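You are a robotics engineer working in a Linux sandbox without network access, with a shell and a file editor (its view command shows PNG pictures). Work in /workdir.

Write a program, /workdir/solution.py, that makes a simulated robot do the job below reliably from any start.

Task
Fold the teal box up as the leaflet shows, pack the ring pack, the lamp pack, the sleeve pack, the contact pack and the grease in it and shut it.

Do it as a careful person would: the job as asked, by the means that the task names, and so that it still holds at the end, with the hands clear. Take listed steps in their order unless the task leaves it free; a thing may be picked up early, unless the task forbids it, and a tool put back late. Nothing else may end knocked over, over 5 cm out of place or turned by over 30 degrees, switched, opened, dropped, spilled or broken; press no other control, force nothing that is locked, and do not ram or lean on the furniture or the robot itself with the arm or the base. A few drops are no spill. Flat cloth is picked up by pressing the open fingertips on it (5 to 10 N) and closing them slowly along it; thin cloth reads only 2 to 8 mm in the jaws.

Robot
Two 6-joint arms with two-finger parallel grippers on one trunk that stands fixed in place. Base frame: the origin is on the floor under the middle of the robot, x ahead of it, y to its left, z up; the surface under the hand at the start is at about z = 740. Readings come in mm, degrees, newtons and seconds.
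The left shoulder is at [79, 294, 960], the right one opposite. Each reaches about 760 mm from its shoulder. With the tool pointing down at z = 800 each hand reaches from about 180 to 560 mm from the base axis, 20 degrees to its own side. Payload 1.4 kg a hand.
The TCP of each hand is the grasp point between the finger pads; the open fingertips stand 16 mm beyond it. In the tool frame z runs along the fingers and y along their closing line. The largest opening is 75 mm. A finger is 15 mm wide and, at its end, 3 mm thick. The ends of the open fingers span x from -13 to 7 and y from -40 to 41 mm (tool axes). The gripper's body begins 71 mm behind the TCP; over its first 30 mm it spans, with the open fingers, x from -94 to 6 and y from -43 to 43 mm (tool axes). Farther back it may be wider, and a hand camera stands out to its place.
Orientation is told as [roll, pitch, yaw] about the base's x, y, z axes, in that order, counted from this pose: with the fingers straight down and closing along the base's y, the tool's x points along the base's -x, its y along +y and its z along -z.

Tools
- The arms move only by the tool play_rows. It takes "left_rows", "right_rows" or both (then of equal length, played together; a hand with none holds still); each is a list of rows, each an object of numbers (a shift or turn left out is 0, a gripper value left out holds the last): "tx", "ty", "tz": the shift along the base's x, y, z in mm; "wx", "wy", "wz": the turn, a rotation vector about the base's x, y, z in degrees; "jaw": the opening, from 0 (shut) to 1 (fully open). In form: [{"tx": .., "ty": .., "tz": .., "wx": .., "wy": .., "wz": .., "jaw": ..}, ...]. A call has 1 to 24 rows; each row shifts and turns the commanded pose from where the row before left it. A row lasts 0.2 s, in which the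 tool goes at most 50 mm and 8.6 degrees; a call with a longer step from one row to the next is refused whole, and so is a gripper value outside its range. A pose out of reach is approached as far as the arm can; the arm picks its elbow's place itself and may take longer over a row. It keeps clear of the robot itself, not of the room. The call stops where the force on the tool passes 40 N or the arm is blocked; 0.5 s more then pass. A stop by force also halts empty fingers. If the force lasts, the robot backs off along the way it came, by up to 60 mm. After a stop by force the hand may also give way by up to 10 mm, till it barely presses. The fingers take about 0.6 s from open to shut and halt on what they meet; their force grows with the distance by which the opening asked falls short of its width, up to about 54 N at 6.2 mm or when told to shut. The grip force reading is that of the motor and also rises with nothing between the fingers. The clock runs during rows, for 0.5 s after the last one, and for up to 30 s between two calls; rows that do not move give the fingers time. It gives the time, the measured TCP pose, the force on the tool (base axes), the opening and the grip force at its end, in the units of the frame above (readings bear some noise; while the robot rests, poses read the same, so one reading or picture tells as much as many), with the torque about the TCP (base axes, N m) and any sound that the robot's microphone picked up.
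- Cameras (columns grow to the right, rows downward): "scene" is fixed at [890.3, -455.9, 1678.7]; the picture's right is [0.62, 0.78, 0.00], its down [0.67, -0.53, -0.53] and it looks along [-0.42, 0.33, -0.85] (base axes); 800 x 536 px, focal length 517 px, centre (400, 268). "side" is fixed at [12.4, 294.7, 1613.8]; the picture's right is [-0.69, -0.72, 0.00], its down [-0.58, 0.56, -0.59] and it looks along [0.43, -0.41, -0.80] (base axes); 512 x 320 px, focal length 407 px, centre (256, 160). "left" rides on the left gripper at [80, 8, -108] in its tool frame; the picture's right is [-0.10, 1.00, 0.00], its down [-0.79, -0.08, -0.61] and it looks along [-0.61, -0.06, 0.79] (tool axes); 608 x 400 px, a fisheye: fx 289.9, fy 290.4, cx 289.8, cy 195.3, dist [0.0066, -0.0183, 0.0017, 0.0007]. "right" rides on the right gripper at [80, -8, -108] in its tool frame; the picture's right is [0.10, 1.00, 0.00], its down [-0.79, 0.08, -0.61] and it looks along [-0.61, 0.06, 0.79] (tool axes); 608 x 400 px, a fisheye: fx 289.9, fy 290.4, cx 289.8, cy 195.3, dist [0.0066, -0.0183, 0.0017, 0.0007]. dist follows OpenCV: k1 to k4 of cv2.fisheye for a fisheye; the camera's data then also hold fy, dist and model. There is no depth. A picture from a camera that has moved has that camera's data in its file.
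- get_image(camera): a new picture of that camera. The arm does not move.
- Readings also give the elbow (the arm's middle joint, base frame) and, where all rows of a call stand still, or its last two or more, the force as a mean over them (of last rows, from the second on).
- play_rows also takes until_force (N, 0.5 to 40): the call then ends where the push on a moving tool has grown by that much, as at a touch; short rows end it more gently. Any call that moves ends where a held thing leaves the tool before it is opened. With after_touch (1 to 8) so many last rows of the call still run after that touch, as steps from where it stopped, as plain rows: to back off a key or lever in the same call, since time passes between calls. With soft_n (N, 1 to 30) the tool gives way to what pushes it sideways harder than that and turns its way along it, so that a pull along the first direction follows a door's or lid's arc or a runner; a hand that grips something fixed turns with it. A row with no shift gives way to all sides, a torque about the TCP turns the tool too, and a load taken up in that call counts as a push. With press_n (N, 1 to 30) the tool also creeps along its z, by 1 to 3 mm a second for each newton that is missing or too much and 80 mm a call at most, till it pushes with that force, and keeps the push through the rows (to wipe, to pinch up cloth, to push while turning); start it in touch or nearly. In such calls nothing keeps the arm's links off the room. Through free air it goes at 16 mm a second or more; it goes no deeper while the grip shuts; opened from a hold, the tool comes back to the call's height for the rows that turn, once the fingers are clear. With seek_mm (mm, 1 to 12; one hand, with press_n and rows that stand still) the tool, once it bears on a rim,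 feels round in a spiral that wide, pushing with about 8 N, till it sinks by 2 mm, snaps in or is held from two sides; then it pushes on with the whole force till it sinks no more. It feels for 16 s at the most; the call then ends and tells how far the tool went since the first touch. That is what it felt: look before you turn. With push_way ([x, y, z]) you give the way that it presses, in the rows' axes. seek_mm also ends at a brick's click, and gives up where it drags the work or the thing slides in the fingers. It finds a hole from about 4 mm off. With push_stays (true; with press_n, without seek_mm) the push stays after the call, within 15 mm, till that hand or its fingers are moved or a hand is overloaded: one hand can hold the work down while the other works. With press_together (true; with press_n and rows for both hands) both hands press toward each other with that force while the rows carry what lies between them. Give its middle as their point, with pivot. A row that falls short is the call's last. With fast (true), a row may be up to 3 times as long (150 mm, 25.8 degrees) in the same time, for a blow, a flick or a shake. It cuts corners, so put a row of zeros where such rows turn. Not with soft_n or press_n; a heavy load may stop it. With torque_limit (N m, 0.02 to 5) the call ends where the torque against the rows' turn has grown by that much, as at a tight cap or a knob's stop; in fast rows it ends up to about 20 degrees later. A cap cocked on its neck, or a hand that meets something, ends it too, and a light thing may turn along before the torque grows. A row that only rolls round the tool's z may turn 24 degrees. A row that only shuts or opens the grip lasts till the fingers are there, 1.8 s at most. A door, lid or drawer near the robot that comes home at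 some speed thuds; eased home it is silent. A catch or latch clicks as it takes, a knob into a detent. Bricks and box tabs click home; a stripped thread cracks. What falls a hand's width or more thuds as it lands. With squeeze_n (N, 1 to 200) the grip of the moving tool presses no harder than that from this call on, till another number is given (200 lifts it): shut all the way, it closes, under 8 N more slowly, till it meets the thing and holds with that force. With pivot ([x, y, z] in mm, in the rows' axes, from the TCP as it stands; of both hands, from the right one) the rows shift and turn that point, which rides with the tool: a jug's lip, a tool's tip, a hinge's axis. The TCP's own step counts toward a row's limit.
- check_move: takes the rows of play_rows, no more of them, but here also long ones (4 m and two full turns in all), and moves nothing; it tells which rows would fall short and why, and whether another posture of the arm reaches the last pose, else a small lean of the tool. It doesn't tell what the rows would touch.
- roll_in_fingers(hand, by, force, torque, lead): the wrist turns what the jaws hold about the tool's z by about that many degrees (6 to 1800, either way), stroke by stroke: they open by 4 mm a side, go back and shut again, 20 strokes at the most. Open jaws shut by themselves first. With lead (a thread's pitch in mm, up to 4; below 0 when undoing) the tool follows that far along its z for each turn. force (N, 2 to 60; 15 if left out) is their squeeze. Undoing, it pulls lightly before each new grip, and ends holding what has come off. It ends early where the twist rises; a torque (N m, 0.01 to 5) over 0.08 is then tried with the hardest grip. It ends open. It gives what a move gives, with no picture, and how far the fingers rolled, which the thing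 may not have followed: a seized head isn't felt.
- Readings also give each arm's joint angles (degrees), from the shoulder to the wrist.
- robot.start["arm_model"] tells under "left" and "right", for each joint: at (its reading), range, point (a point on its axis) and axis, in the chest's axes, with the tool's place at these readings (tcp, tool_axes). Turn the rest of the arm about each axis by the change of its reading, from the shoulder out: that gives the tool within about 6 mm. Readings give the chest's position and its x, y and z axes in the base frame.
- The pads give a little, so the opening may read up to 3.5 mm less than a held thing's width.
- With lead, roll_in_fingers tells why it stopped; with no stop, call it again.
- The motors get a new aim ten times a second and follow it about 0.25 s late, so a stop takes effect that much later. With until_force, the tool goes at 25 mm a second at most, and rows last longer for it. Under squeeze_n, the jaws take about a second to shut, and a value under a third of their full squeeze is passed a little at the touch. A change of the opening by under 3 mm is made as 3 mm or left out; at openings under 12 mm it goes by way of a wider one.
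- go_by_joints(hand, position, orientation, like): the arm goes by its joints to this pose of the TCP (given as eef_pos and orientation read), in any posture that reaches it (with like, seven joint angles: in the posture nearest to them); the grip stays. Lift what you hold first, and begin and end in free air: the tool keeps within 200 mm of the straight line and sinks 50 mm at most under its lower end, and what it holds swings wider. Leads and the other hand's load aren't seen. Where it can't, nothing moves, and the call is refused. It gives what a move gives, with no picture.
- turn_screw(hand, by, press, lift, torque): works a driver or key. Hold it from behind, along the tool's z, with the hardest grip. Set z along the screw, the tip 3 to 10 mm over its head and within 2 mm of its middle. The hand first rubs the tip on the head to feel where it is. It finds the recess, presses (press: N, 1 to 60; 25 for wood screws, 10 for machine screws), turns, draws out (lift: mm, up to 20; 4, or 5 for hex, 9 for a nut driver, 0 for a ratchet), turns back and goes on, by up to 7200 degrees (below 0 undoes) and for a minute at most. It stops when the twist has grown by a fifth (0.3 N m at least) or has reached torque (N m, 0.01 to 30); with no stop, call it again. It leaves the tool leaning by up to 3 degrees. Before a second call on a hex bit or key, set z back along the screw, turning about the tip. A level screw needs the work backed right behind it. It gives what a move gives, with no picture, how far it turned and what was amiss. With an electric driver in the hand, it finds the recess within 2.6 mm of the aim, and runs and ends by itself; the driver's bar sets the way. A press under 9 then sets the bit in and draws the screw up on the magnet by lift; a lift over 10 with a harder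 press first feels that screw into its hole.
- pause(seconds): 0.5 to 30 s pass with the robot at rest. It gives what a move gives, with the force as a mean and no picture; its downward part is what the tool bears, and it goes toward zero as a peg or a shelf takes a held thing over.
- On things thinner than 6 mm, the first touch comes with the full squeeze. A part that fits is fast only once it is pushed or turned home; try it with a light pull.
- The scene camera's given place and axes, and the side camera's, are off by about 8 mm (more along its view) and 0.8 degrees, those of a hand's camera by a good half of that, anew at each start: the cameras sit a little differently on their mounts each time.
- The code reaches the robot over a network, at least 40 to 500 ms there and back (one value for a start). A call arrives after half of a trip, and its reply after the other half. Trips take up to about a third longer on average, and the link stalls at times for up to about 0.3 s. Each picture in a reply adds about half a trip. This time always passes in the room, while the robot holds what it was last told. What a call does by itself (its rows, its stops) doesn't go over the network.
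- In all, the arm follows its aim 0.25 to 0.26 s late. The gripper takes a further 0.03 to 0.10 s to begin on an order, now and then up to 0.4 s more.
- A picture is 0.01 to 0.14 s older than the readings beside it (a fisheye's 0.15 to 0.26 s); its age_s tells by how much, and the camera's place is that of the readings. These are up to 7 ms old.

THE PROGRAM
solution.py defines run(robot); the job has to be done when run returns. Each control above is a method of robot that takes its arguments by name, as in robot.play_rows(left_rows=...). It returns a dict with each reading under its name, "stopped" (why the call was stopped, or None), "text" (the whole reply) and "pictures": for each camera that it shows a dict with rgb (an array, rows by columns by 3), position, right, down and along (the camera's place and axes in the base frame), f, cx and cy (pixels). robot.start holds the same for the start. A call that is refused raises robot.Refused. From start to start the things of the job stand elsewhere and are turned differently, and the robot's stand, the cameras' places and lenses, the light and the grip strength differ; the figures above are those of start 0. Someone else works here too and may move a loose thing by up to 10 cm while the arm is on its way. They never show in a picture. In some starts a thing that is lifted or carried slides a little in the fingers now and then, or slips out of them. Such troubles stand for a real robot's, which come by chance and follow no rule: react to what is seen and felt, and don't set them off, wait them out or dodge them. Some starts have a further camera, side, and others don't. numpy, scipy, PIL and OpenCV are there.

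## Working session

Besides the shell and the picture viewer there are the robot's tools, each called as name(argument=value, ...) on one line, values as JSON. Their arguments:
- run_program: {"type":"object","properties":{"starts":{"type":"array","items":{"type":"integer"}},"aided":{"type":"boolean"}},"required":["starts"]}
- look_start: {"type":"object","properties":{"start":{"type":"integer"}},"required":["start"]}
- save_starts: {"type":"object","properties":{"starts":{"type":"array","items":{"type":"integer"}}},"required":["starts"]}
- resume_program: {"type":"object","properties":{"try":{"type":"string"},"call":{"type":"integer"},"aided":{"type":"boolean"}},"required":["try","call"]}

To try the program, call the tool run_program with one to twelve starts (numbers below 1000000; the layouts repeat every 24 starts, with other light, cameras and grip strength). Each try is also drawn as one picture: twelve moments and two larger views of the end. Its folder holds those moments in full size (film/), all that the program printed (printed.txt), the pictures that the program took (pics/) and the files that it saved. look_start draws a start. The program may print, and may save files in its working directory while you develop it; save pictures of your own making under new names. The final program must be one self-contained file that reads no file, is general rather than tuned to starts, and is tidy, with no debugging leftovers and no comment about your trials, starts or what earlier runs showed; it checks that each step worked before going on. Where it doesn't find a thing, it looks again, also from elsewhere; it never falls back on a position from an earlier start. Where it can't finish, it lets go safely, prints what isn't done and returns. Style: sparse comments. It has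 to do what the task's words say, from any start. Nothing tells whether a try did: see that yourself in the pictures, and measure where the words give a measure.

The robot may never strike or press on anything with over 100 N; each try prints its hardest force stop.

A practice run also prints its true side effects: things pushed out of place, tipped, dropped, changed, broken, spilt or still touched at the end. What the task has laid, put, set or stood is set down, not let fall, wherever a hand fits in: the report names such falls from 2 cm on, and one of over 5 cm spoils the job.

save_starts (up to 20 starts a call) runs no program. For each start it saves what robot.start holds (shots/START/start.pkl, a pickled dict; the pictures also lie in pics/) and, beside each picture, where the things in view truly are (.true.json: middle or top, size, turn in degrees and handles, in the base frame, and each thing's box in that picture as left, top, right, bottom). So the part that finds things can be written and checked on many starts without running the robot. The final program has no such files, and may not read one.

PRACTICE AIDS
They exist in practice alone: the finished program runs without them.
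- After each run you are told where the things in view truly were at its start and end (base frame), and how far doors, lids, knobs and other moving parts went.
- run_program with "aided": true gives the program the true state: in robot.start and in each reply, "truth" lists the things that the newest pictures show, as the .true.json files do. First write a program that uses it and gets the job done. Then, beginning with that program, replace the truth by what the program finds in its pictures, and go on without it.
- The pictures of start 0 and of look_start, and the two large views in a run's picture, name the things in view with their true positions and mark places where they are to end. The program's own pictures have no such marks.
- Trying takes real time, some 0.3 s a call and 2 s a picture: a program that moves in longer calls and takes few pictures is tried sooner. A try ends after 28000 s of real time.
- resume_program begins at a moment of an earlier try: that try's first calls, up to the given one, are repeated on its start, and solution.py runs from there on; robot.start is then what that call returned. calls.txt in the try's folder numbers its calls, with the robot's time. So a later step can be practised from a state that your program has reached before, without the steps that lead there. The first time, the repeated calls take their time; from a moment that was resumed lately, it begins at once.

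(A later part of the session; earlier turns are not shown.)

```bash
cd /workdir; cat src/f_fold.py
```

```text
# ---------------------------------------------------------------- folding

GRIP_X = 30   # where along the front wall the left hand works


def ear_way(s, splay, ramp, side, ear, jaw=None):
    """The left hand on a front ear, with the blank's front end raised to a ramp."""
    T, S = turn(X, -ramp), turn(Y, -s * side) @ turn(X, -ear)
    p = vec(0, 139, 1.5) + T @ (vec(s * 101.5, -222, 0) + S @ vec(s * 33, -39, 0))
    return Way(p, T @ S @ turn(Z, -s * splay) @ np.array([-s * X, s * Z, Y]).T, jaw, at=TIP)


def side_way(angle, press=0):
    S = turn(Y, 90 - angle)
    return Way(vec(101.5, 35, 1.5) + S @ Z * 28, S @ astride(0, -90, 0, -20), force=-Z * press, at=TIP)


def rolling_way(front, inner, r, roll, pitch, jaw, push):
    """The left hand's inner finger on the inner wall, r from its crease."""
    def along(a):
        return turn(X, -a) @ -Y

    normal = along(front + inner + 90)
    p = vec(GRIP_X, -86.8, 1.5) + along(front) * 52.9 + along(front + min(inner, 90)) * 6.8 + along(front + inner) * r
    return Way(p - normal * 1.5, astride(270, -90, roll, pitch), jaw, normal * push, finger(-1, jaw))


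def hooking_way(front, roll, pitch, jaw):
    """The left hand's outer finger under the front wall."""
    p = vec(GRIP_X, -86.8, 1.5) + turn(X, -front) @ vec(0, -42, -2)
    return Way(p, astride(270, -90, roll, pitch), jaw, turn(X, -front) @ Z * 2.5, finger(1, jaw))


def wall_way(x, pitch, z=26):
    return Way(vec(x, -83.3, z), astride(270, -90, 0, pitch), at=TIP)


def tipped(way, roll, nose):
    """The waypoint, carried along as the tray is tipped on its side's edge and on its front edge."""
    T, O = turn(Y, roll) @ turn(X, nose), vec(103 * np.sign(roll), -88, 0)
    return Way(O + T @ (way.point - O), T @ way.R, way.jaw, way.force, way.at)


def lid_way(back, lid, tilt, along, x, off=5, force=None):
    """The right hand's fingertips on the lid's outside."""
    p = vec(0, 86.4, 1.5) + turn(X, back) @ Y * 52.8 + turn(X, back + lid) @ vec(x, along, -off)
    return Way(p, astride(np.interp(lid, (12, 54), (15, 55)), 90, -tilt, 0), force=force, at=TIP)


class Folder(Goods):
    # -------- the flat blank

    def purchase(self, h, spots, shift, spin):
        """Where a fingertip takes the blank, and the share of the way that it goes before it creeps off the card."""
        def rate(p):
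            creep = (turn(Z, spin) @ p + shift - p)[:2] * .33 + 1e-6
            share = min(1, *((np.where(creep > 0, (86, 290), (-86, -186)) - p[:2]) / creep))
            return share - max(self.radial(h, p)[1] - 600, 0) / 60 - np.linalg.norm(p[:2] - spots[0]) / 500, share, p

        return max((rate(vec(*spot, CARD)) for spot in spots), key=lambda rated: rated[0])[1:]

    def bring(self, x, y, yaw, slack=16):
        """Slides the blank under the fingertips of both hands."""
        for attempt in range(8):
            shift, spin = self.offset(x, y, yaw)
            if np.linalg.norm(shift) < slack + attempt and abs(spin) < (slack + attempt) / 3:
                return
            pull, twirl = shift * 1.3 + unit(shift) * 3, spin * 1.55 + np.sign(spin)
            takes = {"left": self.purchase("left", list(itertools.product((70, 35, 0, -35), (-170, -145, -120))), pull, twirl),
                     "right": self.purchase("right", list(itertools.product((-50, 0, 50), (130, 180, 230))), pull, twirl)}
            share = min(take[0] for take in takes.values())
            n = int((np.linalg.norm(pull) / 24 + abs(twirl) / 6) * share) + 2
            paths = {h: [turn(Z, twirl * k) @ p + pull * k for k in np.linspace(0, share, n + 1)] for h, (_, p) in takes.items()}
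            self.rise(*HANDS)
            self.fly(**{h: [Way(P[0] + Z * 90, self.lean(h, P[0]), 0, at=TIP)] for h, P in paths.items()})
            self.go(**{h: landing(P[0]) + [Way(P[0], force=-Z * 9)]
                       + [Way(b, self.lean(h, b), force=unit(b - a) * 5 - Z * 9) for a, b in zip(P, P[1:])]
                       + [Way(force=-Z * 9), Way(), Way(P[-1] + Z * 25), Way(P[-1] + Z * 100)] for h, P in paths.items()})
            self.put(*self.world(shift * share)[:2], self.state[BOX][2] + spin * share)
            self.look("right", 0, 160, 16 + np.linalg.norm(shift) / 6 + abs(spin) / 2)
            self.look("left", 0, -120, 0)
        raise Trouble("the blank could not be slid into place")

    def crack(self, s):
        """One fingertip holds the side down while the other takes its front ear up a little."""
        edge = vec(124 * s, -152.5, -1.5)

        def posture(body, roll, pitch, jaw, press, y):
            return Way(vec(edge[0], y, 0), astride(270, body, roll, pitch), None, -Z * press, finger(np.sign(body), jaw))

        body, low = self.easiest("right", lambda body, pitch: [posture(body, -8, pitch, 75, 0, -71), posture(body, 15, pitch, 70, 18, -58)],
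                                 lambda body, pitch: abs(pitch) * .3 + (body > 0), (90, -90), range(-24, 25, 4))
        top, high = self.easiest("right", lambda top, pitch: [posture(body, top, pitch, 55, 11, -63)],
                                 lambda top, pitch: abs(pitch - low) * .1 + (50 - top) * .4, (50, 42), range(-16, 17, 4))
        inner = np.sign(body)

        def way(roll, span, jaw, press):
            R = astride(270, body, roll, np.interp(roll, (15, top), (low, high)))
            return Way(pin, R, jaw, (Y * .1 - Z) * press, finger(inner, span))

        self.fly(right=[Way(edge + Z * 95, astride(270, body, -8, low), 75, at=finger(-inner, 75))])
        self.go(right=landing(edge) + [Way(edge + Y * k, force=Y * 2 - Z * 2.5) for k in (0, 6, 12)])
        self.urge("right", Way(edge + Y * 10, force=Y * 2 - Z * 2.5), Y, 9, 2, 30)
        pin = self.tip("right", finger(inner, 75)) * [1, 1, 0] + Z * 3
        self.go(right=[way(-4, 75, 75, 6), way(-4, 75, 75, 20)], step=25)
        self.go(right=[way(-4, 72, 0, 20)] * 5, squeeze_n=8)
        span, roll = self.opening("right"), -4
        if span > 45:
            with contextlib.suppress(Trouble):
                self.go(right=[way(roll := a, np.interp(a, (-4, top), (span, span - 14)), 0, np.interp(a, (15, top), (20, 11)))
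                               for a in np.linspace(-4, top, 10)[1:]])
        self.go(right=[way(roll, w, 75, 3) for w in np.linspace(self.opening("right"), 75, 4)[1:]]
                + [Way(pin + Z * 25), Way(pin + Z * 110, way(15, 0, 0, 0).R)], squeeze_n=200)
        self.measure("right", END[s] + " front ear", 15, 12, 90 * s, -70, 8)

    def twist(self, s):
        """The left hand takes the ear by its faces, lifts the blank's front end and turns the side up."""
        ear = END[s] + " front ear"
        place = max(BENCH[0], np.polyval(self.edge, -70) + 170) if s > 0 else BENCH[0], *BENCH[1:]
        self.bring(*place, 8)
        for _ in range(5):
            if self.angles[ear] < 12:
                self.bring(*place, 14)
                self.park("left")
                self.rise("right")
                self.crack(s)
        if self.angles[ear] < 8:
            raise Trouble(f"the {ear} stays flat")
        self.hold("right", vec(0, 200, 3), 24)
        self.look("left", 60 * s, -110)
        # Left bent inward, the ear would dig into the front wall when the side is laid over.
        flex = 125 if s > 0 else 20
        turns = [(22 * k, 0, 30 * (1 - k)) for k in (.3, .6, 1)] + [
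            (22, a, min(abs(a - flex) * .8 - 22, 0)) for a in (*range(5, 126, 15), 125, 105, 85)]
        splay, = self.easiest("left", lambda splay: [ear_way(s, splay, *at) for at in [(0, 0, 30)] + turns[2::2] + turns[11:12]],
                              lambda splay: abs(splay - 4) / 5, range(-8, 21, 4))
        grip = ear_way(s, splay, 0, 0, 30, 34)
        self.fly(left=[Way(grip.point + vec(0, -60, 60), grip.R, 34, at=TIP)])
        self.go(left=[Way(grip.point + vec(0, -58, 22)), Way(grip.point + vec(0, -42, 8))], step=12)
        self.trim("left")
        self.go(left=[Way(grip.point + vec(0, -30, 3)), grip], step=10)
        self.expect(ear, 10, 12)
        self.pinch("left", ear)
        self.go(left=[ear_way(s, splay, *at) for at in turns], step=30)
        rest = ear_way(s, splay, 22, 65, 0)
        self.go(left=[rest] + [Way(jaw=22)] * 3 + [backed(rest, 35, 22), Way(backed(rest, 35, 22).point + Z * 50)])
        self.expect(ear, 0, 12)
        self.measure("left", END[s] + " side", 60, 25, 60 * s, -60, 8)

    def lay(self, name, along, press, dwell):
        """The right hand lays a standing flap right over, so that it springs back to upright."""
        O, out = crease(name)
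        O, e = O + Y * along, heading(out)
        start = O + e * 45 + Z * 30
        body, roll, pitch = self.easiest(
            "right", lambda *how: [Way(p, astride(out, *how), at=TIP) for p in (start, start + Z * 60, O - e * 50)],
            lambda body, roll, pitch: (abs(roll + 10) + abs(pitch)) / 10, (90, -90), range(-30, 31, 10), range(-30, 31, 10))
        self.fly(right=[Way(start + Z * 65, astride(out, body, roll, pitch), 0, at=TIP)])
        self.go(right=[Way(start), Way(O + e * 15 + Z * 30)], step=15)
        extra = self.urge("right", Way(O - e * 15 + Z * 30, force=-e * 2.5 - Z), -e, 0, 3, 30)
        extra = self.urge("right", Way(O - e * 28 + Z * 21, force=-e * 3 - Z * 3), -e, extra, 3, 30)
        self.go(right=[Way(O - e * (29 + extra * k) + Z * z, force=-e * f - Z * 5) for z, k, f in ((15, .8, 2.2), (10, .6, 1.4), (6, .4, .7))]
                + [Way(force=-Z * press)] * dwell, step=6)
        self.go(right=[Way(O + e * x + Z * z) for x, z in ((-20, 25), (10, 38), (35, 50), (35, 100))], step=20)

    def set_side(self, s):
        self.bring(*BENCH)
        self.hold("left", vec(0, -170, 3), 24)
        self.look("right", 60 * s, 40)
        self.lay(END[s] + " side", 0, 10, 8)
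        self.expect(END[s] + " front ear", 0, 10)
        self.measure("right", END[s] + " side", 80, 20, 60 * s, 40, 8)

    def sweep(self, h, s, t, first, last):
        """Shut fingertips, low on the ear, swing it round the side's end."""
        O = vec(s * 101.5, t * 83, 16)

        def point(a, off):
            return O + turn(Z, s * t * a) @ vec(s * off, t * 39, 0)

        def slant(a, p):
            toward = 180 + t * 90 + s * t * np.interp(a, (0, 170), (-15, 25))
            return self.easiest(h, lambda body, tilt: [Way(p, tool(body, tilt, body), at=TIP)],
                                lambda body, tilt: abs(body - toward) * .12 + abs(tilt - 40) * .2,
                                range(110 + t * 90, 251 + t * 90, 10), (26, 33, 40, 46))

        start, ends = point(first, 34), (first, 90, last)
        slants = np.array([slant(first, start), slant(90, point(90, 5)), slant(last, point(last, 5))])
        ways = []
        for a in (*range(first, last - 5, 15), last):
            body, tilt = (np.interp(a, ends, column) for column in slants.T)
            ways.append(Way(point(a, 5), tool(body, tilt, body), force=unit(point(a, 0) - point(a, 5)) * np.interp(a, (130, 174), (1.5, 3))))
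        self.fly(**{h: [Way(start + Z * 80, ways[0].R, 0, at=TIP)]})
        self.go(**{h: [Way(start + Z * 10), Way(start)] + ways + [Way(force=ways[-1].force)] * 4}, step=20)
        back = [Way(way.point, way.R) for way in ways[-2:0:-2]]
        self.go(**{h: back + [Way(start, ways[0].R), Way(start + Z * 85)]}, step=25)

    def fold_ear(self, s, t):
        h = "right" if t > 0 else "left"
        self.bring(*BENCH)
        if t > 0:
            self.hold("left", vec(0, -170, 3), 24)
        else:
            self.hold("right", vec(0, 62, 3), 24, tool(200, 24, 235))
        name = END[s] + (" back ear" if t > 0 else " front ear")
        # Swept farther, the ear would push its side outward, and it would no longer spring against the front wall.
        self.sweep(h, s, t, 0, 136 if (s, t) == (1, -1) else 112)
        self.measure(h, name, 65, 30, 60 * s, 110 * t, 6)

    def roll_front(self):
        """The right hand keeps the near side upright while the left rolls the front wall over the ears."""
        self.bring(*BENCH)
        self.rise(*HANDS)
        self.look("right", 40, 40)
        front, hooked = self.angles["front"], self.angles["rim"] + self.angles["inner"] > 40
        grip, jaw = side_way(80), 40 * hooked
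        self.fly(right=[backed(grip, 75, 45)], left=[Way(vec(GRIP_X, -250, 110), astride(270, -90, -56, 0), jaw, at=finger(1, jaw))])
        self.go(right=[grip], left=[Way(vec(GRIP_X, -240, 45))], step=20)
        self.pinch("right", "near side")
        if front < 25:
            O, T = vec(-60, 330, 0), rotvec(unit(vec(-1, -.3, 0)) * 4.5)
            self.go(right=[Way(O + T @ (grip.point - O), T @ grip.R)], step=8)
        self.go(left=[Way(vec(GRIP_X, -215, 12)), Way(vec(GRIP_X, -180, 10))], step=15)
        # Leaning out, the side holds its ear high enough for the front wall to push it in.
        self.go(right=[grip, side_way(72, 16)], left=[Way(vec(GRIP_X, -178, 20))], step=8)
        for name, angle in (("front", 50), ("rim", 40), ("inner", 40)):
            self.expect(name, angle, 35)
        if hooked:
            first = [hooking_way(*row) for row in ((35, -56, 0, 40), (50, -54, -2, 40), (62, -50, -5, 40), (74, -46, -10, 40))]
            then = [hooking_way(*row) for row in ((84, -42, -16, 40), (92, -36, -22, 42), (92, -28, -24, 46), (92, -18, -24, 48))]
        else:
            first = [rolling_way(front, inner, 33, roll, pitch, 0, 1.5) for front, inner, roll, pitch in (
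                (20, 8, -56, 0), (30, 8, -52, 0), (40, 8, -48, 0), (50, 10, -44, -2), (62, 12, -40, -5), (74, 14, -34, -8))]
            then = [rolling_way(*row) for row in (
                (87, 18, 36, -28, -11, 15, 2), (90, 32, 36, -24, -14, 30, 3), (90, 46, 38, -21, -16, 45, 3.5),
                (90, 60, 40, -18, -20, 54, 4), (90, 75, 42, -15, -24, 56, 5))]
        self.go(left=first, step=15)
        # Leaning in, it would stand in the rim's way.
        self.go(right=[side_way(90, 16)] * 2, step=8)
        self.go(left=then, step=15)
        self.turn_inner_wall_down(90 if hooked else 74)
        with contextlib.suppress(Trouble):
            self.go(right=[Way(), Way(), Way(jaw=35), Way(), Way(), Way(vec(101, 58, 40), astride(0, -90, 0, -27)),
                           Way(vec(101, 70, 66), astride(-7, -90, 0, -27)), Way(vec(110, 92, 110), astride(-15, -90, 0, -24))], step=25)
        self.park("right")

    def turn_inner_wall_down(self, inner):
        """Goes by how far the finger has sunk. Easing off frees an ear that has got under the wall."""
        def way(inner, push):
            return rolling_way(90, inner, 40, np.interp(inner, (75, 140), (-15, -5)), -24, 15 + 40 * np.sin(np.radians(inner)), push)

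        for push in range(5, 14):
            self.go(left=[way(inner + more, push) for more in (7, 14, 21, 28, 28)], step=10)
            if self.tip("left", finger(1, self.opening("left")))[1] < -119:
                raise Trouble("the front wall fell back")
            sunk = 56 - self.tip("left", self.want["left"].at)[2]
            inner = 90 + np.degrees(np.arcsin(np.clip(sunk / 40, -.4, .9)))
            if inner > 110:
                break
            self.go(left=[way(inner - 15, 0), Way()], step=10)
        else:
            raise Trouble("the inner wall sticks")
        for z in (8, 1, -6, -12, -18):
            self.go(left=[Way(vec(GRIP_X, -78, z), astride(270, -90, -4, -24), 36, -Z * 3, TIP)], step=6)
            if self.tip("left")[2] < 13:
                break
        self.go(left=[Way(vec(GRIP_X, -83, 8), jaw=0, force=-Z * 2)] * 5, squeeze_n=200)

    def press_tabs(self, x, pitch, z):
        """Pinching the double wall lightly, the left hand leans along it till the gripper's rail bears on the rim."""
        self.go(left=[Way(jaw=0)] * 2, squeeze_n=8)
        self.go(left=[wall_way(x + (42 - x) * k, pitch + (20 - pitch) * k, z + (23 - z) * k * k) for k in np.linspace(0, 1, 7)[1:]])
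        for press in (18, 28, 35, 41):
            if press < 30 or self.clicks < 2:
                self.go(left=[Way(force=-Z * press, at=vec(-88, 0, -72))] * 5, step=8)
        self.go(left=[Way(force=self.axes.T @ self.want["left"].force)] * 24)
        self.go(left=[Way(at=TIP), Way()] + [Way(jaw=75)] * 4 + [Way(vec(GRIP_X, -83, 110))], step=15, squeeze_n=200)
        self.holding.clear()

    def lock_front(self):
        if self.angles["front"] > 10:
            for name in ("front", "rim", "inner"):
                self.expect(name, 65, 30)
            self.look("left", 0, 50)
        upright = self.angles["front"] > 78
        if upright:
            self.take_wall()
        else:
            self.roll_front()
        if not 6 < self.opening("left") < 13:
            raise Trouble("the inner wall is not down")
        self.slide(self.grip(), 405, -85, 205)
        self.press_tabs(*((35, -15, 26) if upright else (GRIP_X, -24, 9)))
        for name, angle in (("front", 90), ("rim", 80), ("inner", 100), *((f"{end} {part}", 90) for end in END.values() for part in ("side", "front ear"))):
            self.expect(name, angle, 2 if self.clicks else 35)
        self.look("left", 0, -60, 12)

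    # -------- the tray

    def take_wall(self):
        """The left hand grips the front wall, unless it does already."""
        if self.holding.get("left") != "wall":
            self.look("left", 0, -60)
            grip = wall_way(*self.easiest("left", lambda *how: [wall_way(*how), backed(wall_way(*how), 75, 44)],
                                          lambda x, pitch: abs(x - 25) / 10 + abs(pitch + 12) / 4, (25, 45), (-12, -20, -27)))
            self.fly(left=[backed(grip, 80, 44)])
            self.go(left=[grip], step=20)
            self.pinch("left", "front wall")
            self.holding["left"] = "wall"
        return self.grip()

    def grip(self):
        return Way(self.local(self.want["left"].point), self.axes.T @ self.want["left"].R, at=TIP)

    def leave_wall(self):
        self.go(left=[Way(jaw=40)] * 3 + [Way(self.tip("left") + Z * 85)])
        del self.holding["left"]

    def slide(self, grip, x, y, yaw):
        shift, spin = self.offset(x, y, yaw)
        n = int(np.linalg.norm(shift) / 25 + abs(spin) / 5) + 2
        ways = [Way(turn(Z, spin * k) @ grip.point + shift * k + Z * 3, turn(Z, spin * k) @ grip.R, at=TIP)
                for k in np.linspace(0, 1, n)[1:]]
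        self.go(left=ways + [Way(ways[-1].point - Z * 3)], step=25)
        self.put(x, y, yaw)

    def move_tray(self, x, y, yaw):
        """Slides the tray by its front wall and keeps hold of it."""
        for _ in range(3):
            shift, spin = self.offset(x, y, yaw)
            if np.linalg.norm(shift) < 14 and abs(spin) < 5:
                break
            grip = self.take_wall()
            self.slide(grip, x, y, yaw)
            if np.linalg.norm(grip.R[:, 2] - wall_way(25, -12).R[:, 2]) > .1:
                self.leave_wall()
            self.look("right", 0, 170, 12)
        return self.take_wall()

    def face_tray(self):
        """Looks at the tray, and slides it back if it has been pushed from where it is packed."""
        self.look("left", 0, -40)
        shift, spin = self.offset(*PACKING)
        if np.linalg.norm(shift) > 40 or abs(spin) > 15:
            self.move_tray(*PACKING)
            self.park("right")
            self.leave_wall()
            self.look("left", 0, -40)

    def bend(self, name, place, first, last, pitch, most):
        """With the tray tipped so that the lid is in the air, the right hand turns one of its flaps up."""
        grip = self.move_tray(*place)
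        O, out = crease(name)

        def face(angle, r=22, sag=0):
            u = turn(heading(out - 90), angle) @ heading(out)
            return Way(O + u * r - Z * sag, astride(out, 90, angle - 90, pitch), at=TIP)

        def attitude(k):
            return vec(*first) * (1 - k) + vec(*last) * k

        self.go(left=[tipped(grip, *attitude(0) * k) for k in (.25, .5, .75, 1)], step=20)
        start = Way(tipped(face(0, 30, 8), *first).point, tipped(face(38), *first).R, at=TIP)
        self.fly(right=[backed(start, 60, 64)])
        self.go(right=[backed(start, 30, 64), start], step=20)
        self.go(right=[Way(jaw=0)] * 2 + [tipped(face(38, sag=8), *first)] * 4, squeeze_n=200)
        self.expect(name, 30, 30)
        if self.opening("right") > 1.2:
            shares, rest = np.linspace(0, 1, (most - 38) // 7 + 1)[1:], .56 * most
            self.go(right=[tipped(face(38 + (most - 38) * k, sag=8 * (1 - k)), *attitude(k)) for k in shares],
                    left=[tipped(grip, *attitude(k)) for k in shares])
            self.go(right=[tipped(face(a), *last) for a in np.linspace(most, rest, 10)[1:]] + [Way(jaw=30)] * 3
                    + [tipped(face(rest, 67), *last)])
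            self.go(right=[Way(self.tip("right") + Z * 40)])
            self.go(left=[tipped(grip, *attitude(1) * k) for k in (.6, .3, 0)], step=20)
            self.expect(name, rest, 25)
        else:
            self.go(right=[Way(jaw=50)] * 2 + [backed(start, 70, 50)])
            self.go(left=[tipped(grip, *attitude(0) * k) for k in (.75, .5, .25, 0)], step=20)
        self.look("right", O[0] * .6, min(O[1], 260), 10)

    def set_back_ears(self):
        """With the sides locked, the back ears can be swept far enough to stay clear of the back wall."""
        self.move_tray(*CREASING)
        self.go(left=[Way(force=-Z * 10)])
        for s in (-1, 1):
            self.sweep("right", s, 1, 45, 174)
            self.expect(END[s] + " back ear", 92, 6)
        self.go(left=[Way()])

    def set_wings(self):
        self.move_tray(*CREASING)
        self.park("right")
        self.leave_wall()
        p = vec(45, 25, 3)
        a = self.radial("left", p)[0]
        tilt, = self.easiest("left", lambda tilt: [Way(p + Z * up, tool(a, tilt, a), at=TIP) for up in (0, 95)],
                             lambda tilt: tilt / 2, range(6, 31, 4))
        self.hold("left", p, 28, tool(a, tilt, a))
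        for s in (-1, 1):
            name = END[s] + " wing"
            if self.angles[name] <= 84:
                self.look("right", 0, 240, 6)
                self.lay(name, -5, 9, 12)
                self.expect(name, 85, 25)
        self.park("right")
        self.look("left", 40, 130, 8)

    def slip_under_lid(self, p, grip=None):
        """The right hand comes down beside the lid and reaches under it. Given a grip, the left tips the tray for that."""
        beside = p + heading(15) * 65
        self.fly(right=[Way(beside + Z * 120, astride(15, 90, -52, 0), 0, at=TIP)])
        if grip:
            self.go(left=[tipped(grip, 0, nose) for nose in (4, 8, 12, 16, 19)], step=15)
        self.go(right=[Way(beside + Z * 8), Way(p)], step=20)

    def raise_back(self):
        grip, p = self.move_tray(*PACKING), vec(62, 220, 16)
        self.slip_under_lid(p, grip)
        self.go(left=[tipped(grip, 0, nose) for nose in (14, 8, 4, 0)] + [Way(force=-Z * 6)], right=[Way(p + Z * 25)], step=10)
        self.expect("back", 35, 25)
        self.expect("lid", 3, 8)
        self.go(right=[lid_way(back, back / 7, 52, 75, 55) for back in (25, 40, 55, 70, 82)]
                + [lid_way(90, 20, 52, 75, 55, force=-Y * 1.5)] + [Way(force=-Y * 1.5)] * 16, step=20)
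        self.go(right=[lid_way(back, lid, 52, 100, 55, 22) for back, lid in ((75, 10), (55, 5), (42, 0))] + [Way(vec(150, 270, 150))],
                left=[Way()], step=20)
        self.park("right")
        self.leave_wall()
        self.look("left", 0, 20, 14)

    def shut(self):
        """The left hand stops the tray, then tucks the flap in while the right brings the lid down."""
        self.tucked = False
        self.face_tray()
        nail = vec(-6, 0, 16)
        self.fly(left=[Way(vec(10, -125, 120), tool(90, 52, 90), 70, at=nail)])
        self.go(left=[Way(vec(10, -110, 46)), Way(vec(10, -88, 46))], step=15)
        self.slip_under_lid(vec(62, 230, 25))
        self.expect("back", 60, 30)
        self.expect("lid", 50, 35)
        self.go(right=[lid_way(back, back / 7, 52, along, x) for back, along, x in ((28, 100, 55), (42, 105, 55), (56, 115, 45), (70, 125, 35))], step=20)
        self.go(right=[lid_way(82, 12, 50, 130, 25), lid_way(88, 24, 46, 130, 15)], left=[Way(force=Y)], step=20)
        self.go(right=[lid_way(88, 36, 42, 125, 12, 3), lid_way(88, 48, 38, 115, 12, 3)], step=15)
        self.go(left=[Way(vec(10, -130, 50)), Way(vec(10, -125, 75), tool(90, 40, 90))], step=20)
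        self.tucked = self.tuck(63) or self.tuck(63, True) or self.tuck(59, True)
        if self.tucked:
            self.go(right=[Way(force=-Z * 12)] * 20, step=10)
            self.go(right=[Way(), Way(self.tip("right") + Z * 10), Way(self.tip("right") + Z * 110)], step=15)
        else:
            self.go(right=[lid_way(*row) for row in ((90, 66, 34, 95, 12, 10), (88, 48, 38, 115, 12, 12), (80, 36, 46, 130, 15, 16),
                                                     (60, 28, 52, 115, 45, 22), (35, 20, 52, 100, 55, 30))]
                    + [Way(vec(150, 270, 150))], step=20)
        self.park("right")
        for name, angle in (("back", 35), ("lid", 30), ("flap", 65)):
            self.expect(name, *((90, 15) if self.tucked else (angle, 25)))
        self.look("left", 0, 0, 14)

    def tuck(self, lid, from_above=False):
        """With the lid at that angle, the left hand turns the flap in. A flap left outside keeps the lid from going down."""
        self.go(right=[lid_way(90, 56, 36, 105, 12, 2, -Z)], step=10)
        if from_above:
            self.go(left=[Way(vec(10, -135, 142))], step=20)
        extra = self.urge("right", lid_way(90, lid, 34, 95, 12, 2, -Z * 1.5), -Z, 0, 2)
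        self.go(left=[Way(vec(10, -100, 130)), Way(vec(10, -96, 96))] * from_above + [Way(vec(10, -90, 76))], step=10)
        self.urge("left", Way(vec(10, -68, 76), force=Y * 2), Y, 0, 2)
        self.urge("right", lid_way(90, 79, 32, 95, 12, 2, -Z * 2.5), -Z, extra, 2, 14)
        self.go(left=[Way(vec(10, -100, 80)), Way(vec(10, -140, 100))], step=15)
        self.go(right=[lid_way(90, 90, 30, 95, 12, 1.5, -Z * 5)], step=8)
        return self.tip("right")[2] < 59

    def is_shut(self):
        """The lid went all the way down, it still lies there, and none of the goods shows."""
        if not self.tucked or self.angles["back"] + self.angles["lid"] < 166:
            return False
        self.fly(left=self.above("left", vec(0, 0, 0)))
        view = self.view("left")
        return not any(self.in_tray(x, y) for name in GOODS for _, x, y, _ in view.spot(name, self.camera(view), TABLE + CARD))
```

```bash
cd /workdir; cat src/d_hands.py src/e_goods.py
```

```text
# ---------------------------------------------------------------- small moves

HULL = np.array([(x, y, -71) for x in (-94, 6) for y in (-43, 43)] + [(102, y, z) for y in (-26, 26) for z in (-90, -130)])
KNUCKLES = np.array([(x, y, -58) for x in (-92, 5) for y in (-63, 63)])   # of the open hand
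PARKED = {"left": (vec(330, 300, 930), tool(-20)), "right": (vec(300, -420, 930), tool(0))}


def finger(side, jaw):
    return TIP + Y * side * jaw / 2


def astride(out, body, roll, pitch):
    """Jaws closing along bearing `out`; roll lifts the outer finger, pitch leans along the crease."""
    return turn(heading(out - 90), roll) @ tool(out + body, pitch, out + 90)


def landing(p):
    return [Way(p + Z * 14), Way(p + Z * 7), Way(p + Z), Way(p - Z * 4)]


def backed(way, mm, jaw):
    return Way(way.point - way.R[:, 2] * mm, way.R, jaw, at=way.at)


class Hands(Eyes):
    def __init__(self, robot):
        super().__init__(robot)
        self.holding = {}

    def radial(self, h, p):
        d = (self.world(p) - self.arms[h].base) @ self.axes
        return bearing(d), np.hypot(d[0], d[1])

    def lean(self, h, p):
        a, r = self.radial(h, p)
        return tool(a, np.clip((r - 350) / 6.5, -8, 42), a)

    def ease(self, h, *ways):
        """Room of the waypoints to the joints' limits, the trunk and the table; more than 9 is no better."""
        arm, room = self.arms[h], 9
        for way in ways:
            R, p = self.axes @ way.R, self.world(way.point)
            aim = arm.fk(arm.command(p, R, way.at, None if way.force is None else self.axes @ way.force))
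            tcp = p - R @ way.at
            room = min(room, arm.ik(*aim)[1], arm.ik(tcp, R)[1] - 3, (HULL @ R[2]).min() + tcp[2] - TABLE - 12)
            if way.jaw == 75:
                room = min(room, ((KNUCKLES @ aim[1][0]).min() + aim[0][0] - 178) / 3)
        return room

    def easiest(self, h, ways, cost, *choices):
        """Of all combinations of the choices, the one whose waypoints are reached best for its cost."""
        best = -np.inf, None
        for option in sorted(itertools.product(*choices), key=lambda o: cost(*o)):
            if 9 - cost(*option) > best[0]:
                best = max(best, (self.ease(h, *ways(*option)) - cost(*option), option), key=lambda b: b[0])
        return best[1]

    def placed(self, p, R, jaw=None):
        """A waypoint given in the robot's frame."""
        return Way(self.local(p), self.axes.T @ R, jaw, at=TIP)

    def offset(self, x, y, yaw):
        return self.local(vec(x, y, TABLE)), wrap(yaw - self.state[BOX][2])

    def opening(self, h):
        return self.read[h + "_opening"]

    def shut_jaws(self, h, force=200):
        self.go(**{h: [Way(jaw=0)] * 4}, squeeze_n=force)
        self.arms[h].lag = np.zeros(6)
        return self.opening(h)

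    def pinch(self, h, what):
        if self.shut_jaws(h) < 1.2:
            raise Trouble("missed the " + what)

    def hold(self, h, p, press, R=None):
        """Presses the box to the table with the shut fingertips."""
        if self.holding.get(h) != tuple(p):
            self.rise(h)
            self.fly(**{h: [Way(p + Z * 95, self.lean(h, p) if R is None else R, 0, at=TIP)]})
            self.go(**{h: landing(p) + [Way(p, force=-Z * press)]}, step=20)
            self.holding[h] = tuple(p)

    def rise(self, *hands):
        ways = {h: [Way(), Way(self.tip(h) * [1, 1, 0] + Z * 110, at=TIP)] for h in hands if self.tip(h)[2] < 80}
        for h in hands:
            self.holding.pop(h, None)
        if ways:
            self.go(**ways, step=35)

    def park(self, *hands):
        self.rise(*hands)
        self.fly(**{h: [self.placed(*PARKED[h])] for h in hands})

    def urge(self, h, way, u, extra=0, within=2.5, most=35):
        """Aims beyond the waypoint, along u, till the soft arm has got there."""
        for _ in range(4):
            self.go(**{h: [Way(way.point + u * extra, way.R, way.jaw, way.force, way.at)]}, step=10)
            short = (way.point - self.tip(h, self.want[h].at)) @ u
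            if short < within or extra == most:
                break
            extra = min(extra + short * 1.1, most)
        return extra

    def above(self, h, p):
        """Waypoints to a pose from which the hand's camera looks down on p."""
        a = self.radial(h, p)[0]

        def ways(tilt, near):
            return [Way(p + heading(a) * (near - 21 - 3.6 * tilt) + Z * 175, tool(a, tilt, a), at=TIP)]

        return ways(*self.easiest(h, ways, lambda tilt, near: abs(tilt - 14) / 8 + abs(near) / 15,
                                  (-6, 4, 14, 24, 34), (-40, 0, 40, 80))) + [Way()] * 2

    def look(self, h, x=0, y=0, moved=3):
        """Finds the box anew from above one of its points; if that fails, from round about."""
        self.unsure(moved)
        self.rise(h)
        for attempt, (dx, dy) in enumerate(((0, 0), (-40, 30), (40, 60))):
            self.fly(**{h: self.above(h, vec(x + dx, y - dy * self.arms[h].sign, 0))})
            if self.fit(self.view(h), rough=moved > 15 or attempt > 0):
                return
            self.unsure(30)
        raise Trouble("lost sight of the box")

    def measure(self, h, name, guess, doubt, x, y, moved=3):
        self.expect(name, guess, doubt)
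        self.look(h, x, y, moved)
        return self.angles[name]
# ---------------------------------------------------------------- the goods

CELL = 5
GRID = np.stack(np.meshgrid(np.arange(120, 800, CELL), np.arange(-650, 560, CELL), TABLE, indexing="ij"), -1)[:, :, 0]
SKIN = np.array([*HULL, *KNUCKLES, (-45, -45, -31), (-45, 45, -31), (60, 0, -90), (-44, 0, -71),
                 *((x, y, z) for x, y in ((-13, 0), (-44, 31), (-44, -31)) for z in (-130, -200))]) - TIP
BENCH = (436, -200, 190)   # where the blank is folded: x, y, yaw
CREASING = (440, -40, 188)  # where the back ears and the wings are creased
PACKING = (397, -27, 207)  # where the tray is packed and shut
NEEDED = [(BENCH, -210, -225, 170, 360), (BENCH, -150, -260, 110, 0), (BENCH, -80, -330, 40, 0),
          ((460, -43, 141), -110, -105, 125, 0), (PACKING, -110, -130, 110, 0)]


def cells(P):
    return (P[..., 1::-1] - GRID[0, 0, 1::-1]) / CELL


def oblong(place, x0, y0, x1, y1):
    return np.array([(x, y, 0) for x in (x0, x1) for y in (y0, y1)]) @ turn(Z, place[2]).T + (*place[:2], TABLE)


def region(*corners):
    mask = np.zeros(GRID.shape[:2], np.uint8)
    cv2.fillConvexPoly(mask, cv2.convexHull(np.round(cells(np.concatenate(corners))).astype(np.int32)), 1)
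    return mask > 0


def clearance(mask):
    return ndimage.distance_transform_edt(~mask) * CELL


class Goods(Hands):
    """Knows where the goods lie and where the table is bare; the left hand carries them."""

    def __init__(self, robot):
        super().__init__(robot)
        self.goods, self.failed_grips = {}, []

    def survey(self):
        pictures = self.robot.start["pictures"]
        views = [View(pictures[h], h, self.arms[h]) for h in HANDS]
        self.discover_blank(itertools.chain((View(pictures[k]) for k in ("scene", "side") if k in pictures), views[::-1]))
        x, y = self.state[BOX][:2]
        left, right = np.clip(y + 330, 90, 220), np.clip(y - 100, -420, -260)
        for (lx, lz, lR), (rx, rz, rR) in (
                ((330, 940, tool(-15, -6)), (x - 170, 930, tool(0))),
                ((400, 900, tool(-80, 12, -70)), (x - 60, 960, tool(85, 10))),
                ((420, 960, tool(0, 14)), (x - 120, 900, tool(-70, 15, 20))),
                ((500, 930, tool(30, 30, -20)), (x - 40, 930, tool(10, 28, 20)))):
            self.fly(left=[self.placed(vec(lx, left, lz), lR, 75)] + [Way()] * 2,
                     right=[self.placed(vec(max(rx, 330), right, rz), rR, 75)] + [Way()] * 2)
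            for h in HANDS:
                views.append(self.view(h))
                self.fit(views[-1], rough=len(views) < 7)
        for view in views[:2]:
            self.fit(view, rough=True)
        for h in HANDS:
            self.sight_fingertips([view for view in views if view.hand == h])
        for name in GOODS:
            if not self.find(name, views):
                self.hunt(name)
        self.chart(views)
        self.park("right")

    def discover_blank(self, views):
        if any(self.discover(view) for view in views):
            return
        for y in (-200, -350):
            self.fly(right=[self.placed(vec(400, y, 990), tool(0, 10), 75), Way(), Way()])
            if self.discover(self.view("right")):
                return
        raise Trouble("the flat box was not found")

    def find(self, name, views, z=TABLE, worst=4.5):
        found = [(misfit + np.linalg.norm(pose[0] - (x, y, z)) / 150, x, y, yaw)
                 for view in views for pose in [self.camera(view)] for misfit, x, y, yaw in view.spot(name, pose, z)
                 if misfit < worst and 170 < x < 770 and -450 < y < 480]
        if found:
            self.goods[name] = vec(*min(found)[1:])
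        return bool(found)

    def hunt(self, name):
        self.rise("left")
        places = [self.goods[name][:2]] if name in self.goods else []
        for worst in (4.5, 9):
            for x, y in places + [(400, 150), (580, 100), (400, -40), (560, 280)]:
                self.fly(left=[Way(jaw=75)] + self.above("left", self.local(vec(x, y, TABLE))))
                if self.find(name, [self.view("left")], worst=worst):
                    return
        raise Trouble(f"the {name} was not found")

    def corners(self, name, margin=0):
        x, y = vec(*GOODS[name][:2]) / 2 + margin
        return oblong(self.goods[name], -x, -y, x, y)

    def footprint(self, name):
        return region(self.corners(name))

    def chart(self, views):
        """Where the table is bare, where something tall stands, and where its near edge runs."""
        bare, thing = np.zeros((2, *GRID.shape[:2]), bool)
        for view in views:
            pose = self.camera(view)
            uv = view.project(GRID, pose)
            near = view.inside(uv) & (np.linalg.norm(GRID - pose[0], axis=-1) < 560)
            grain = cv2.blur(abs(cv2.Laplacian(cv2.GaussianBlur(view.val, (0, 0), 1), -1)), (5, 5))
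            plain = view.ground & (grain < .012 * view.light) & (abs(view.sat - np.median(view.sat[view.ground])) < .09)
            bare |= near & (sample(plain * 1.0, uv) > .5)
            vivid = cv2.dilate(((view.sat > .45) & (view.val > .35 * view.light) & ~view.teal).astype(np.uint8), None)
            for name in GOODS:
                foot = self.corners(name, 8)
                hull = cv2.convexHull(view.project(np.r_[foot, foot + Z * 26], pose).astype(np.int32))
                cv2.fillConvexPoly(vivid, hull, 0)
            thing |= near & (sample(vivid * 1.0, uv) > .3)
        known = clearance(np.any([self.footprint(name) for name in GOODS], 0)) < 30
        known |= clearance(region(self.folded(np.r_[self.state, np.zeros(9 + len(NAMES))])[0])) < 15
        ys = np.arange(-350, 250, 5.0)

        def step(slope, x0):
            inner, outer = (sample(bare * 1.0, cells(np.c_[x0 + slope * ys + d, ys])) for d in (10, -3))
            return (inner - outer).sum()

        self.edge = max(itertools.product(np.arange(-.4, .41, .02), range(160, 350, 2)), key=lambda line: step(*line))
        depth = GRID[..., 0] - np.polyval(self.edge, GRID[..., 1])
        self.bare = ndimage.binary_closing(bare | known) & ~thing & (depth > 0)
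        solid = ndimage.binary_opening(~bare & ~known & (depth > 60), np.ones((7, 7)))
        self.tall = clearance(solid) < 15

    def relief(self, without):
        low = clearance(np.any([self.footprint(name) for name in GOODS if name != without], 0)) < 10
        tray = region(oblong(self.state[BOX], -110, -95, 110, 95)) * (self.angles["front"] > 45)
        if self.packed(without):
            tray &= ~region(oblong(self.state[BOX], -94, -74, 94, 80))
        return np.maximum(np.maximum(self.tall * 105.0, tray * 60.0), low * 24.0)

    def grip_room(self, relief, x, y, body, pitch):
        p, R = vec(x, y, TABLE + 7), tool(body, pitch, body)
        skin = SKIN @ R.T + p
        over = (skin[:, 2] - TABLE - sample(relief, cells(skin))).min()
        return min(max(over, -9) / 3 + 3, self.ease("left", self.placed(p, R, 75), self.placed(p + Z * 75, R)))

    def failures(self, *grip):
        return sum((abs(vec(*grip) - failed) < (30, 30, 25, 15)).all() for failed in self.failed_grips)

    def best_grip(self, name, pitches, least):
        """The bearing of the hand's body and its lean to take the thing across its width, if any has room enough."""
        relief, (x, y, yaw) = self.relief(name), self.goods[name]
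        bodies = ([(0, a) for a in range(-120, 121, 20)] if name == "grease" else
                  [(abs(skew) / 5, wrap(yaw + end + skew)) for end in (0, 180) for skew in (0, 13, -13, 26, -26)])
        rooms = {(body, pitch): min(self.grip_room(relief, x, y, body, pitch) - cost, 6) - abs(pitch - 14) / 10
                 for cost, body in bodies for pitch in pitches}
        return max((grip for grip in rooms if rooms[grip] >= least),
                   key=lambda grip: rooms[grip] - 3 * self.failures(x, y, *grip), default=None)

    def can_fetch(self, name):
        x, y, _ = self.goods[name]
        return x > np.polyval(self.edge, y) + 150

    def fetch(self, name):
        """Draws a thing that lies out of reach nearer, under the fingertips."""
        height, (x, y, _) = GOODS[name][2], self.goods[name]
        p = self.local(vec(x, y, TABLE + height))
        a = self.radial("left", p)[0]
        p, q = p - heading(a) * 3, p - heading(a) * 85

        def ways(body, tilt):
            return [Way(point, tool(a + body, tilt, a), 0, at=TIP) for point in (p + Z * 45, p, q)]

        self.fly(left=ways(*self.easiest("left", ways, lambda body, tilt: tilt / 8, (90, -90), range(32, 63, 5)))[:1])
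        pull = -heading(a) * 3 - Z * 6
        self.go(left=landing(p) + [Way(p, force=-Z * 6), Way(p, force=pull), Way(q, force=pull), Way(force=-Z * 6),
                                   Way(q + Z * 10), Way(q + Z * 90)], step=14)
        self.goods[name][:2] = self.world(q)[:2]
        self.hunt(name)

    def take_up(self, name, pitches, least=-2.5):
        """Grips the thing and gives the hand's turn and lean. None where it can't be had with such a lean."""
        width = GOODS[name][1]
        for attempt in range(7):
            if not (grip := self.best_grip(name, pitches, least)):
                return None
            was, R = self.goods[name], tool(*grip, grip[0])
            self.failed_grips.append((*was[:2], *grip))
            floor, hover, jaw, worst = (TABLE + CARD, 62, width + 14, 7) if self.packed(name) else (TABLE, 38, 75, 4.5)
            p = vec(*was[:2], floor)
            self.fly(left=[self.placed(p + Z * 90, R, 75)])
            self.go(left=[self.placed(p + Z * (hover + 22), R), self.placed(p + Z * hover, R), Way(), Way()], step=25)
            if not self.find(name, [self.view("left")], floor, worst) and attempt < 3:
                self.hunt(name)
                continue
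            now = self.goods[name]
            if np.linalg.norm((now - was)[:2]) > 14 or (name != "grease" and abs(wrap(2 * (now - was)[2])) > 24):
                self.rise("left")
                continue
            p = vec(*now[:2], floor)
            self.go(left=[self.placed(p + Z * (hover - 4), R, jaw), self.placed(p + Z * 34, R), Way()], step=8)
            self.trim("left")
            self.go(left=[self.placed(p + Z * 16, R)], step=12)
            self.urge("left", self.placed(p + Z * 7, R), -Z, 0, 4, 8)
            if abs(self.shut_jaws("left", 20) - width + 1) < 5:
                self.failed_grips.pop()
                return grip
            self.go(left=[Way(jaw=jaw)] * 3 + [self.placed(p + Z * 90, R)], squeeze_n=200)
            self.hunt(name)
        raise Trouble(f"the {name} could not be picked up")

    def carry_to(self, name, p, R, over):
        """Takes what the hand holds to p, `over` mm above the table, and sets it down; if that fails, back where it lay."""
        width, start = GOODS[name][1], self.world(self.tip("left"))
        for goal, axes in ((p + Z * (start[2] - TABLE), R), (start, self.want["left"].R)):
            try:
                self.go(left=[Way(self.tip("left") * [1, 1, 0] + Z * (start[2] - TABLE + over + 8))], step=25, carrying=True)
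                self.fly(left=[self.placed(goal + Z * (over + 4), axes)], carrying=True)
                self.go(left=[self.placed(goal + Z * 26, axes)], step=20, carrying=True)
                self.trim("left")
                self.go(left=[self.placed(goal + Z * 8, axes), self.placed(goal - Z * 2, axes), Way()], step=12, carrying=True)
                break
            except Trouble:
                if self.opening("left") < width - 9:
                    break
        held, here = self.opening("left") > width - 9, self.tip("left")
        self.go(left=[Way(jaw=width + 9 if held else None)] * 3 + [Way(here + Z * 25), Way(here * [1, 1, 0] + Z * 105)],
                step=25, squeeze_n=200)
        self.goods[name] = vec(*self.world(here)[:2], bearing(axes[:, 1]) + 90)
        return held and axes is R

    def spot_for(self, name, taken, pitch):
        """A bare place out of the way, and the hand's turn and lean there."""
        others = np.any([self.footprint(other) for other in GOODS if other != name], 0)
        free = np.minimum(np.minimum(clearance(~self.bare | others), clearance(self.tall)), clearance(taken) + 14)
        reach = np.linalg.norm((GRID - self.arms["left"].base)[..., :2], axis=-1)
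        way = np.linalg.norm(GRID[..., :2] - self.goods[name][:2], axis=-1)
        merit = np.minimum(free, 58) - np.maximum(reach - 545, 0) / 3 - way / 60 - 99 * (free < 38)
        merit -= np.maximum(GRID[..., 1] - 200, 0) / 12
        relief, found = self.relief(name), []
        for _ in range(8):
            cell = np.unravel_index(np.argmax(merit), merit.shape)
            x, y, _ = GRID[cell]
            a = bearing(GRID[cell] - self.arms["left"].base)
            found += [(min(self.grip_room(relief, x, y, a + off, lean), 6) + merit[cell] / 3 - abs(off) / 30 - abs(lean - pitch) / 7
                       - max(lean - 28, 0) / 5 - 3 * self.failures(x, y, a + off, lean), x, y, a + off, lean)
                      for off in (0, 35, -35, 70, -70) for lean in (pitch, pitch - 7, pitch + 7, pitch - 14, pitch + 14)]
            merit[np.linalg.norm(GRID - GRID[cell], axis=-1) < 45] -= 99
        return max(found)[1:]

    def set_aside(self, name, taken):
        for _ in range(4):
            if grip := self.take_up(name, range(-7, 43, 7), -2.5 if self.can_fetch(name) else -20):
                x, y, body, pitch = self.spot_for(name, taken, grip[1])
                across = region(np.array([self.goods[name], (x, y, 0)]))
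                over = 100 if clearance(self.relief(name) > 30)[across].min() < 75 else 34
                if self.carry_to(name, vec(x, y, TABLE), tool(body, pitch, body), over):
                    return
                self.failed_grips.append((x, y, body, pitch))
                self.hunt(name)
            elif self.can_fetch(name):
                self.fetch(name)
        raise Trouble(f"the {name} could not be put aside")

    def clear_bench(self):
        """Puts aside whatever lies where the blank will be slid and folded."""
        taken = np.any([region(oblong(*patch)) for patch in NEEDED], 0)
        for share in np.linspace(0, 1, 6):
            place = self.state[BOX] + share * np.r_[(BENCH - self.state[BOX])[:2], self.offset(*BENCH)[1]]
            taken |= region(oblong(place, -165, -155, 165, 300), oblong(place, -108, -212, 108, 360))
        for name in sorted(GOODS, key=lambda name: -self.goods[name][1]):
            if (self.footprint(name) & taken).any():
                self.set_aside(name, taken)

    def in_tray(self, x, y):
        return (abs(self.local(vec(x, y, TABLE))[:2]) < (95, 78)).all()

    def packed(self, name):
        return self.angles["front"] > 45 and self.in_tray(*self.goods[name][:2])
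```

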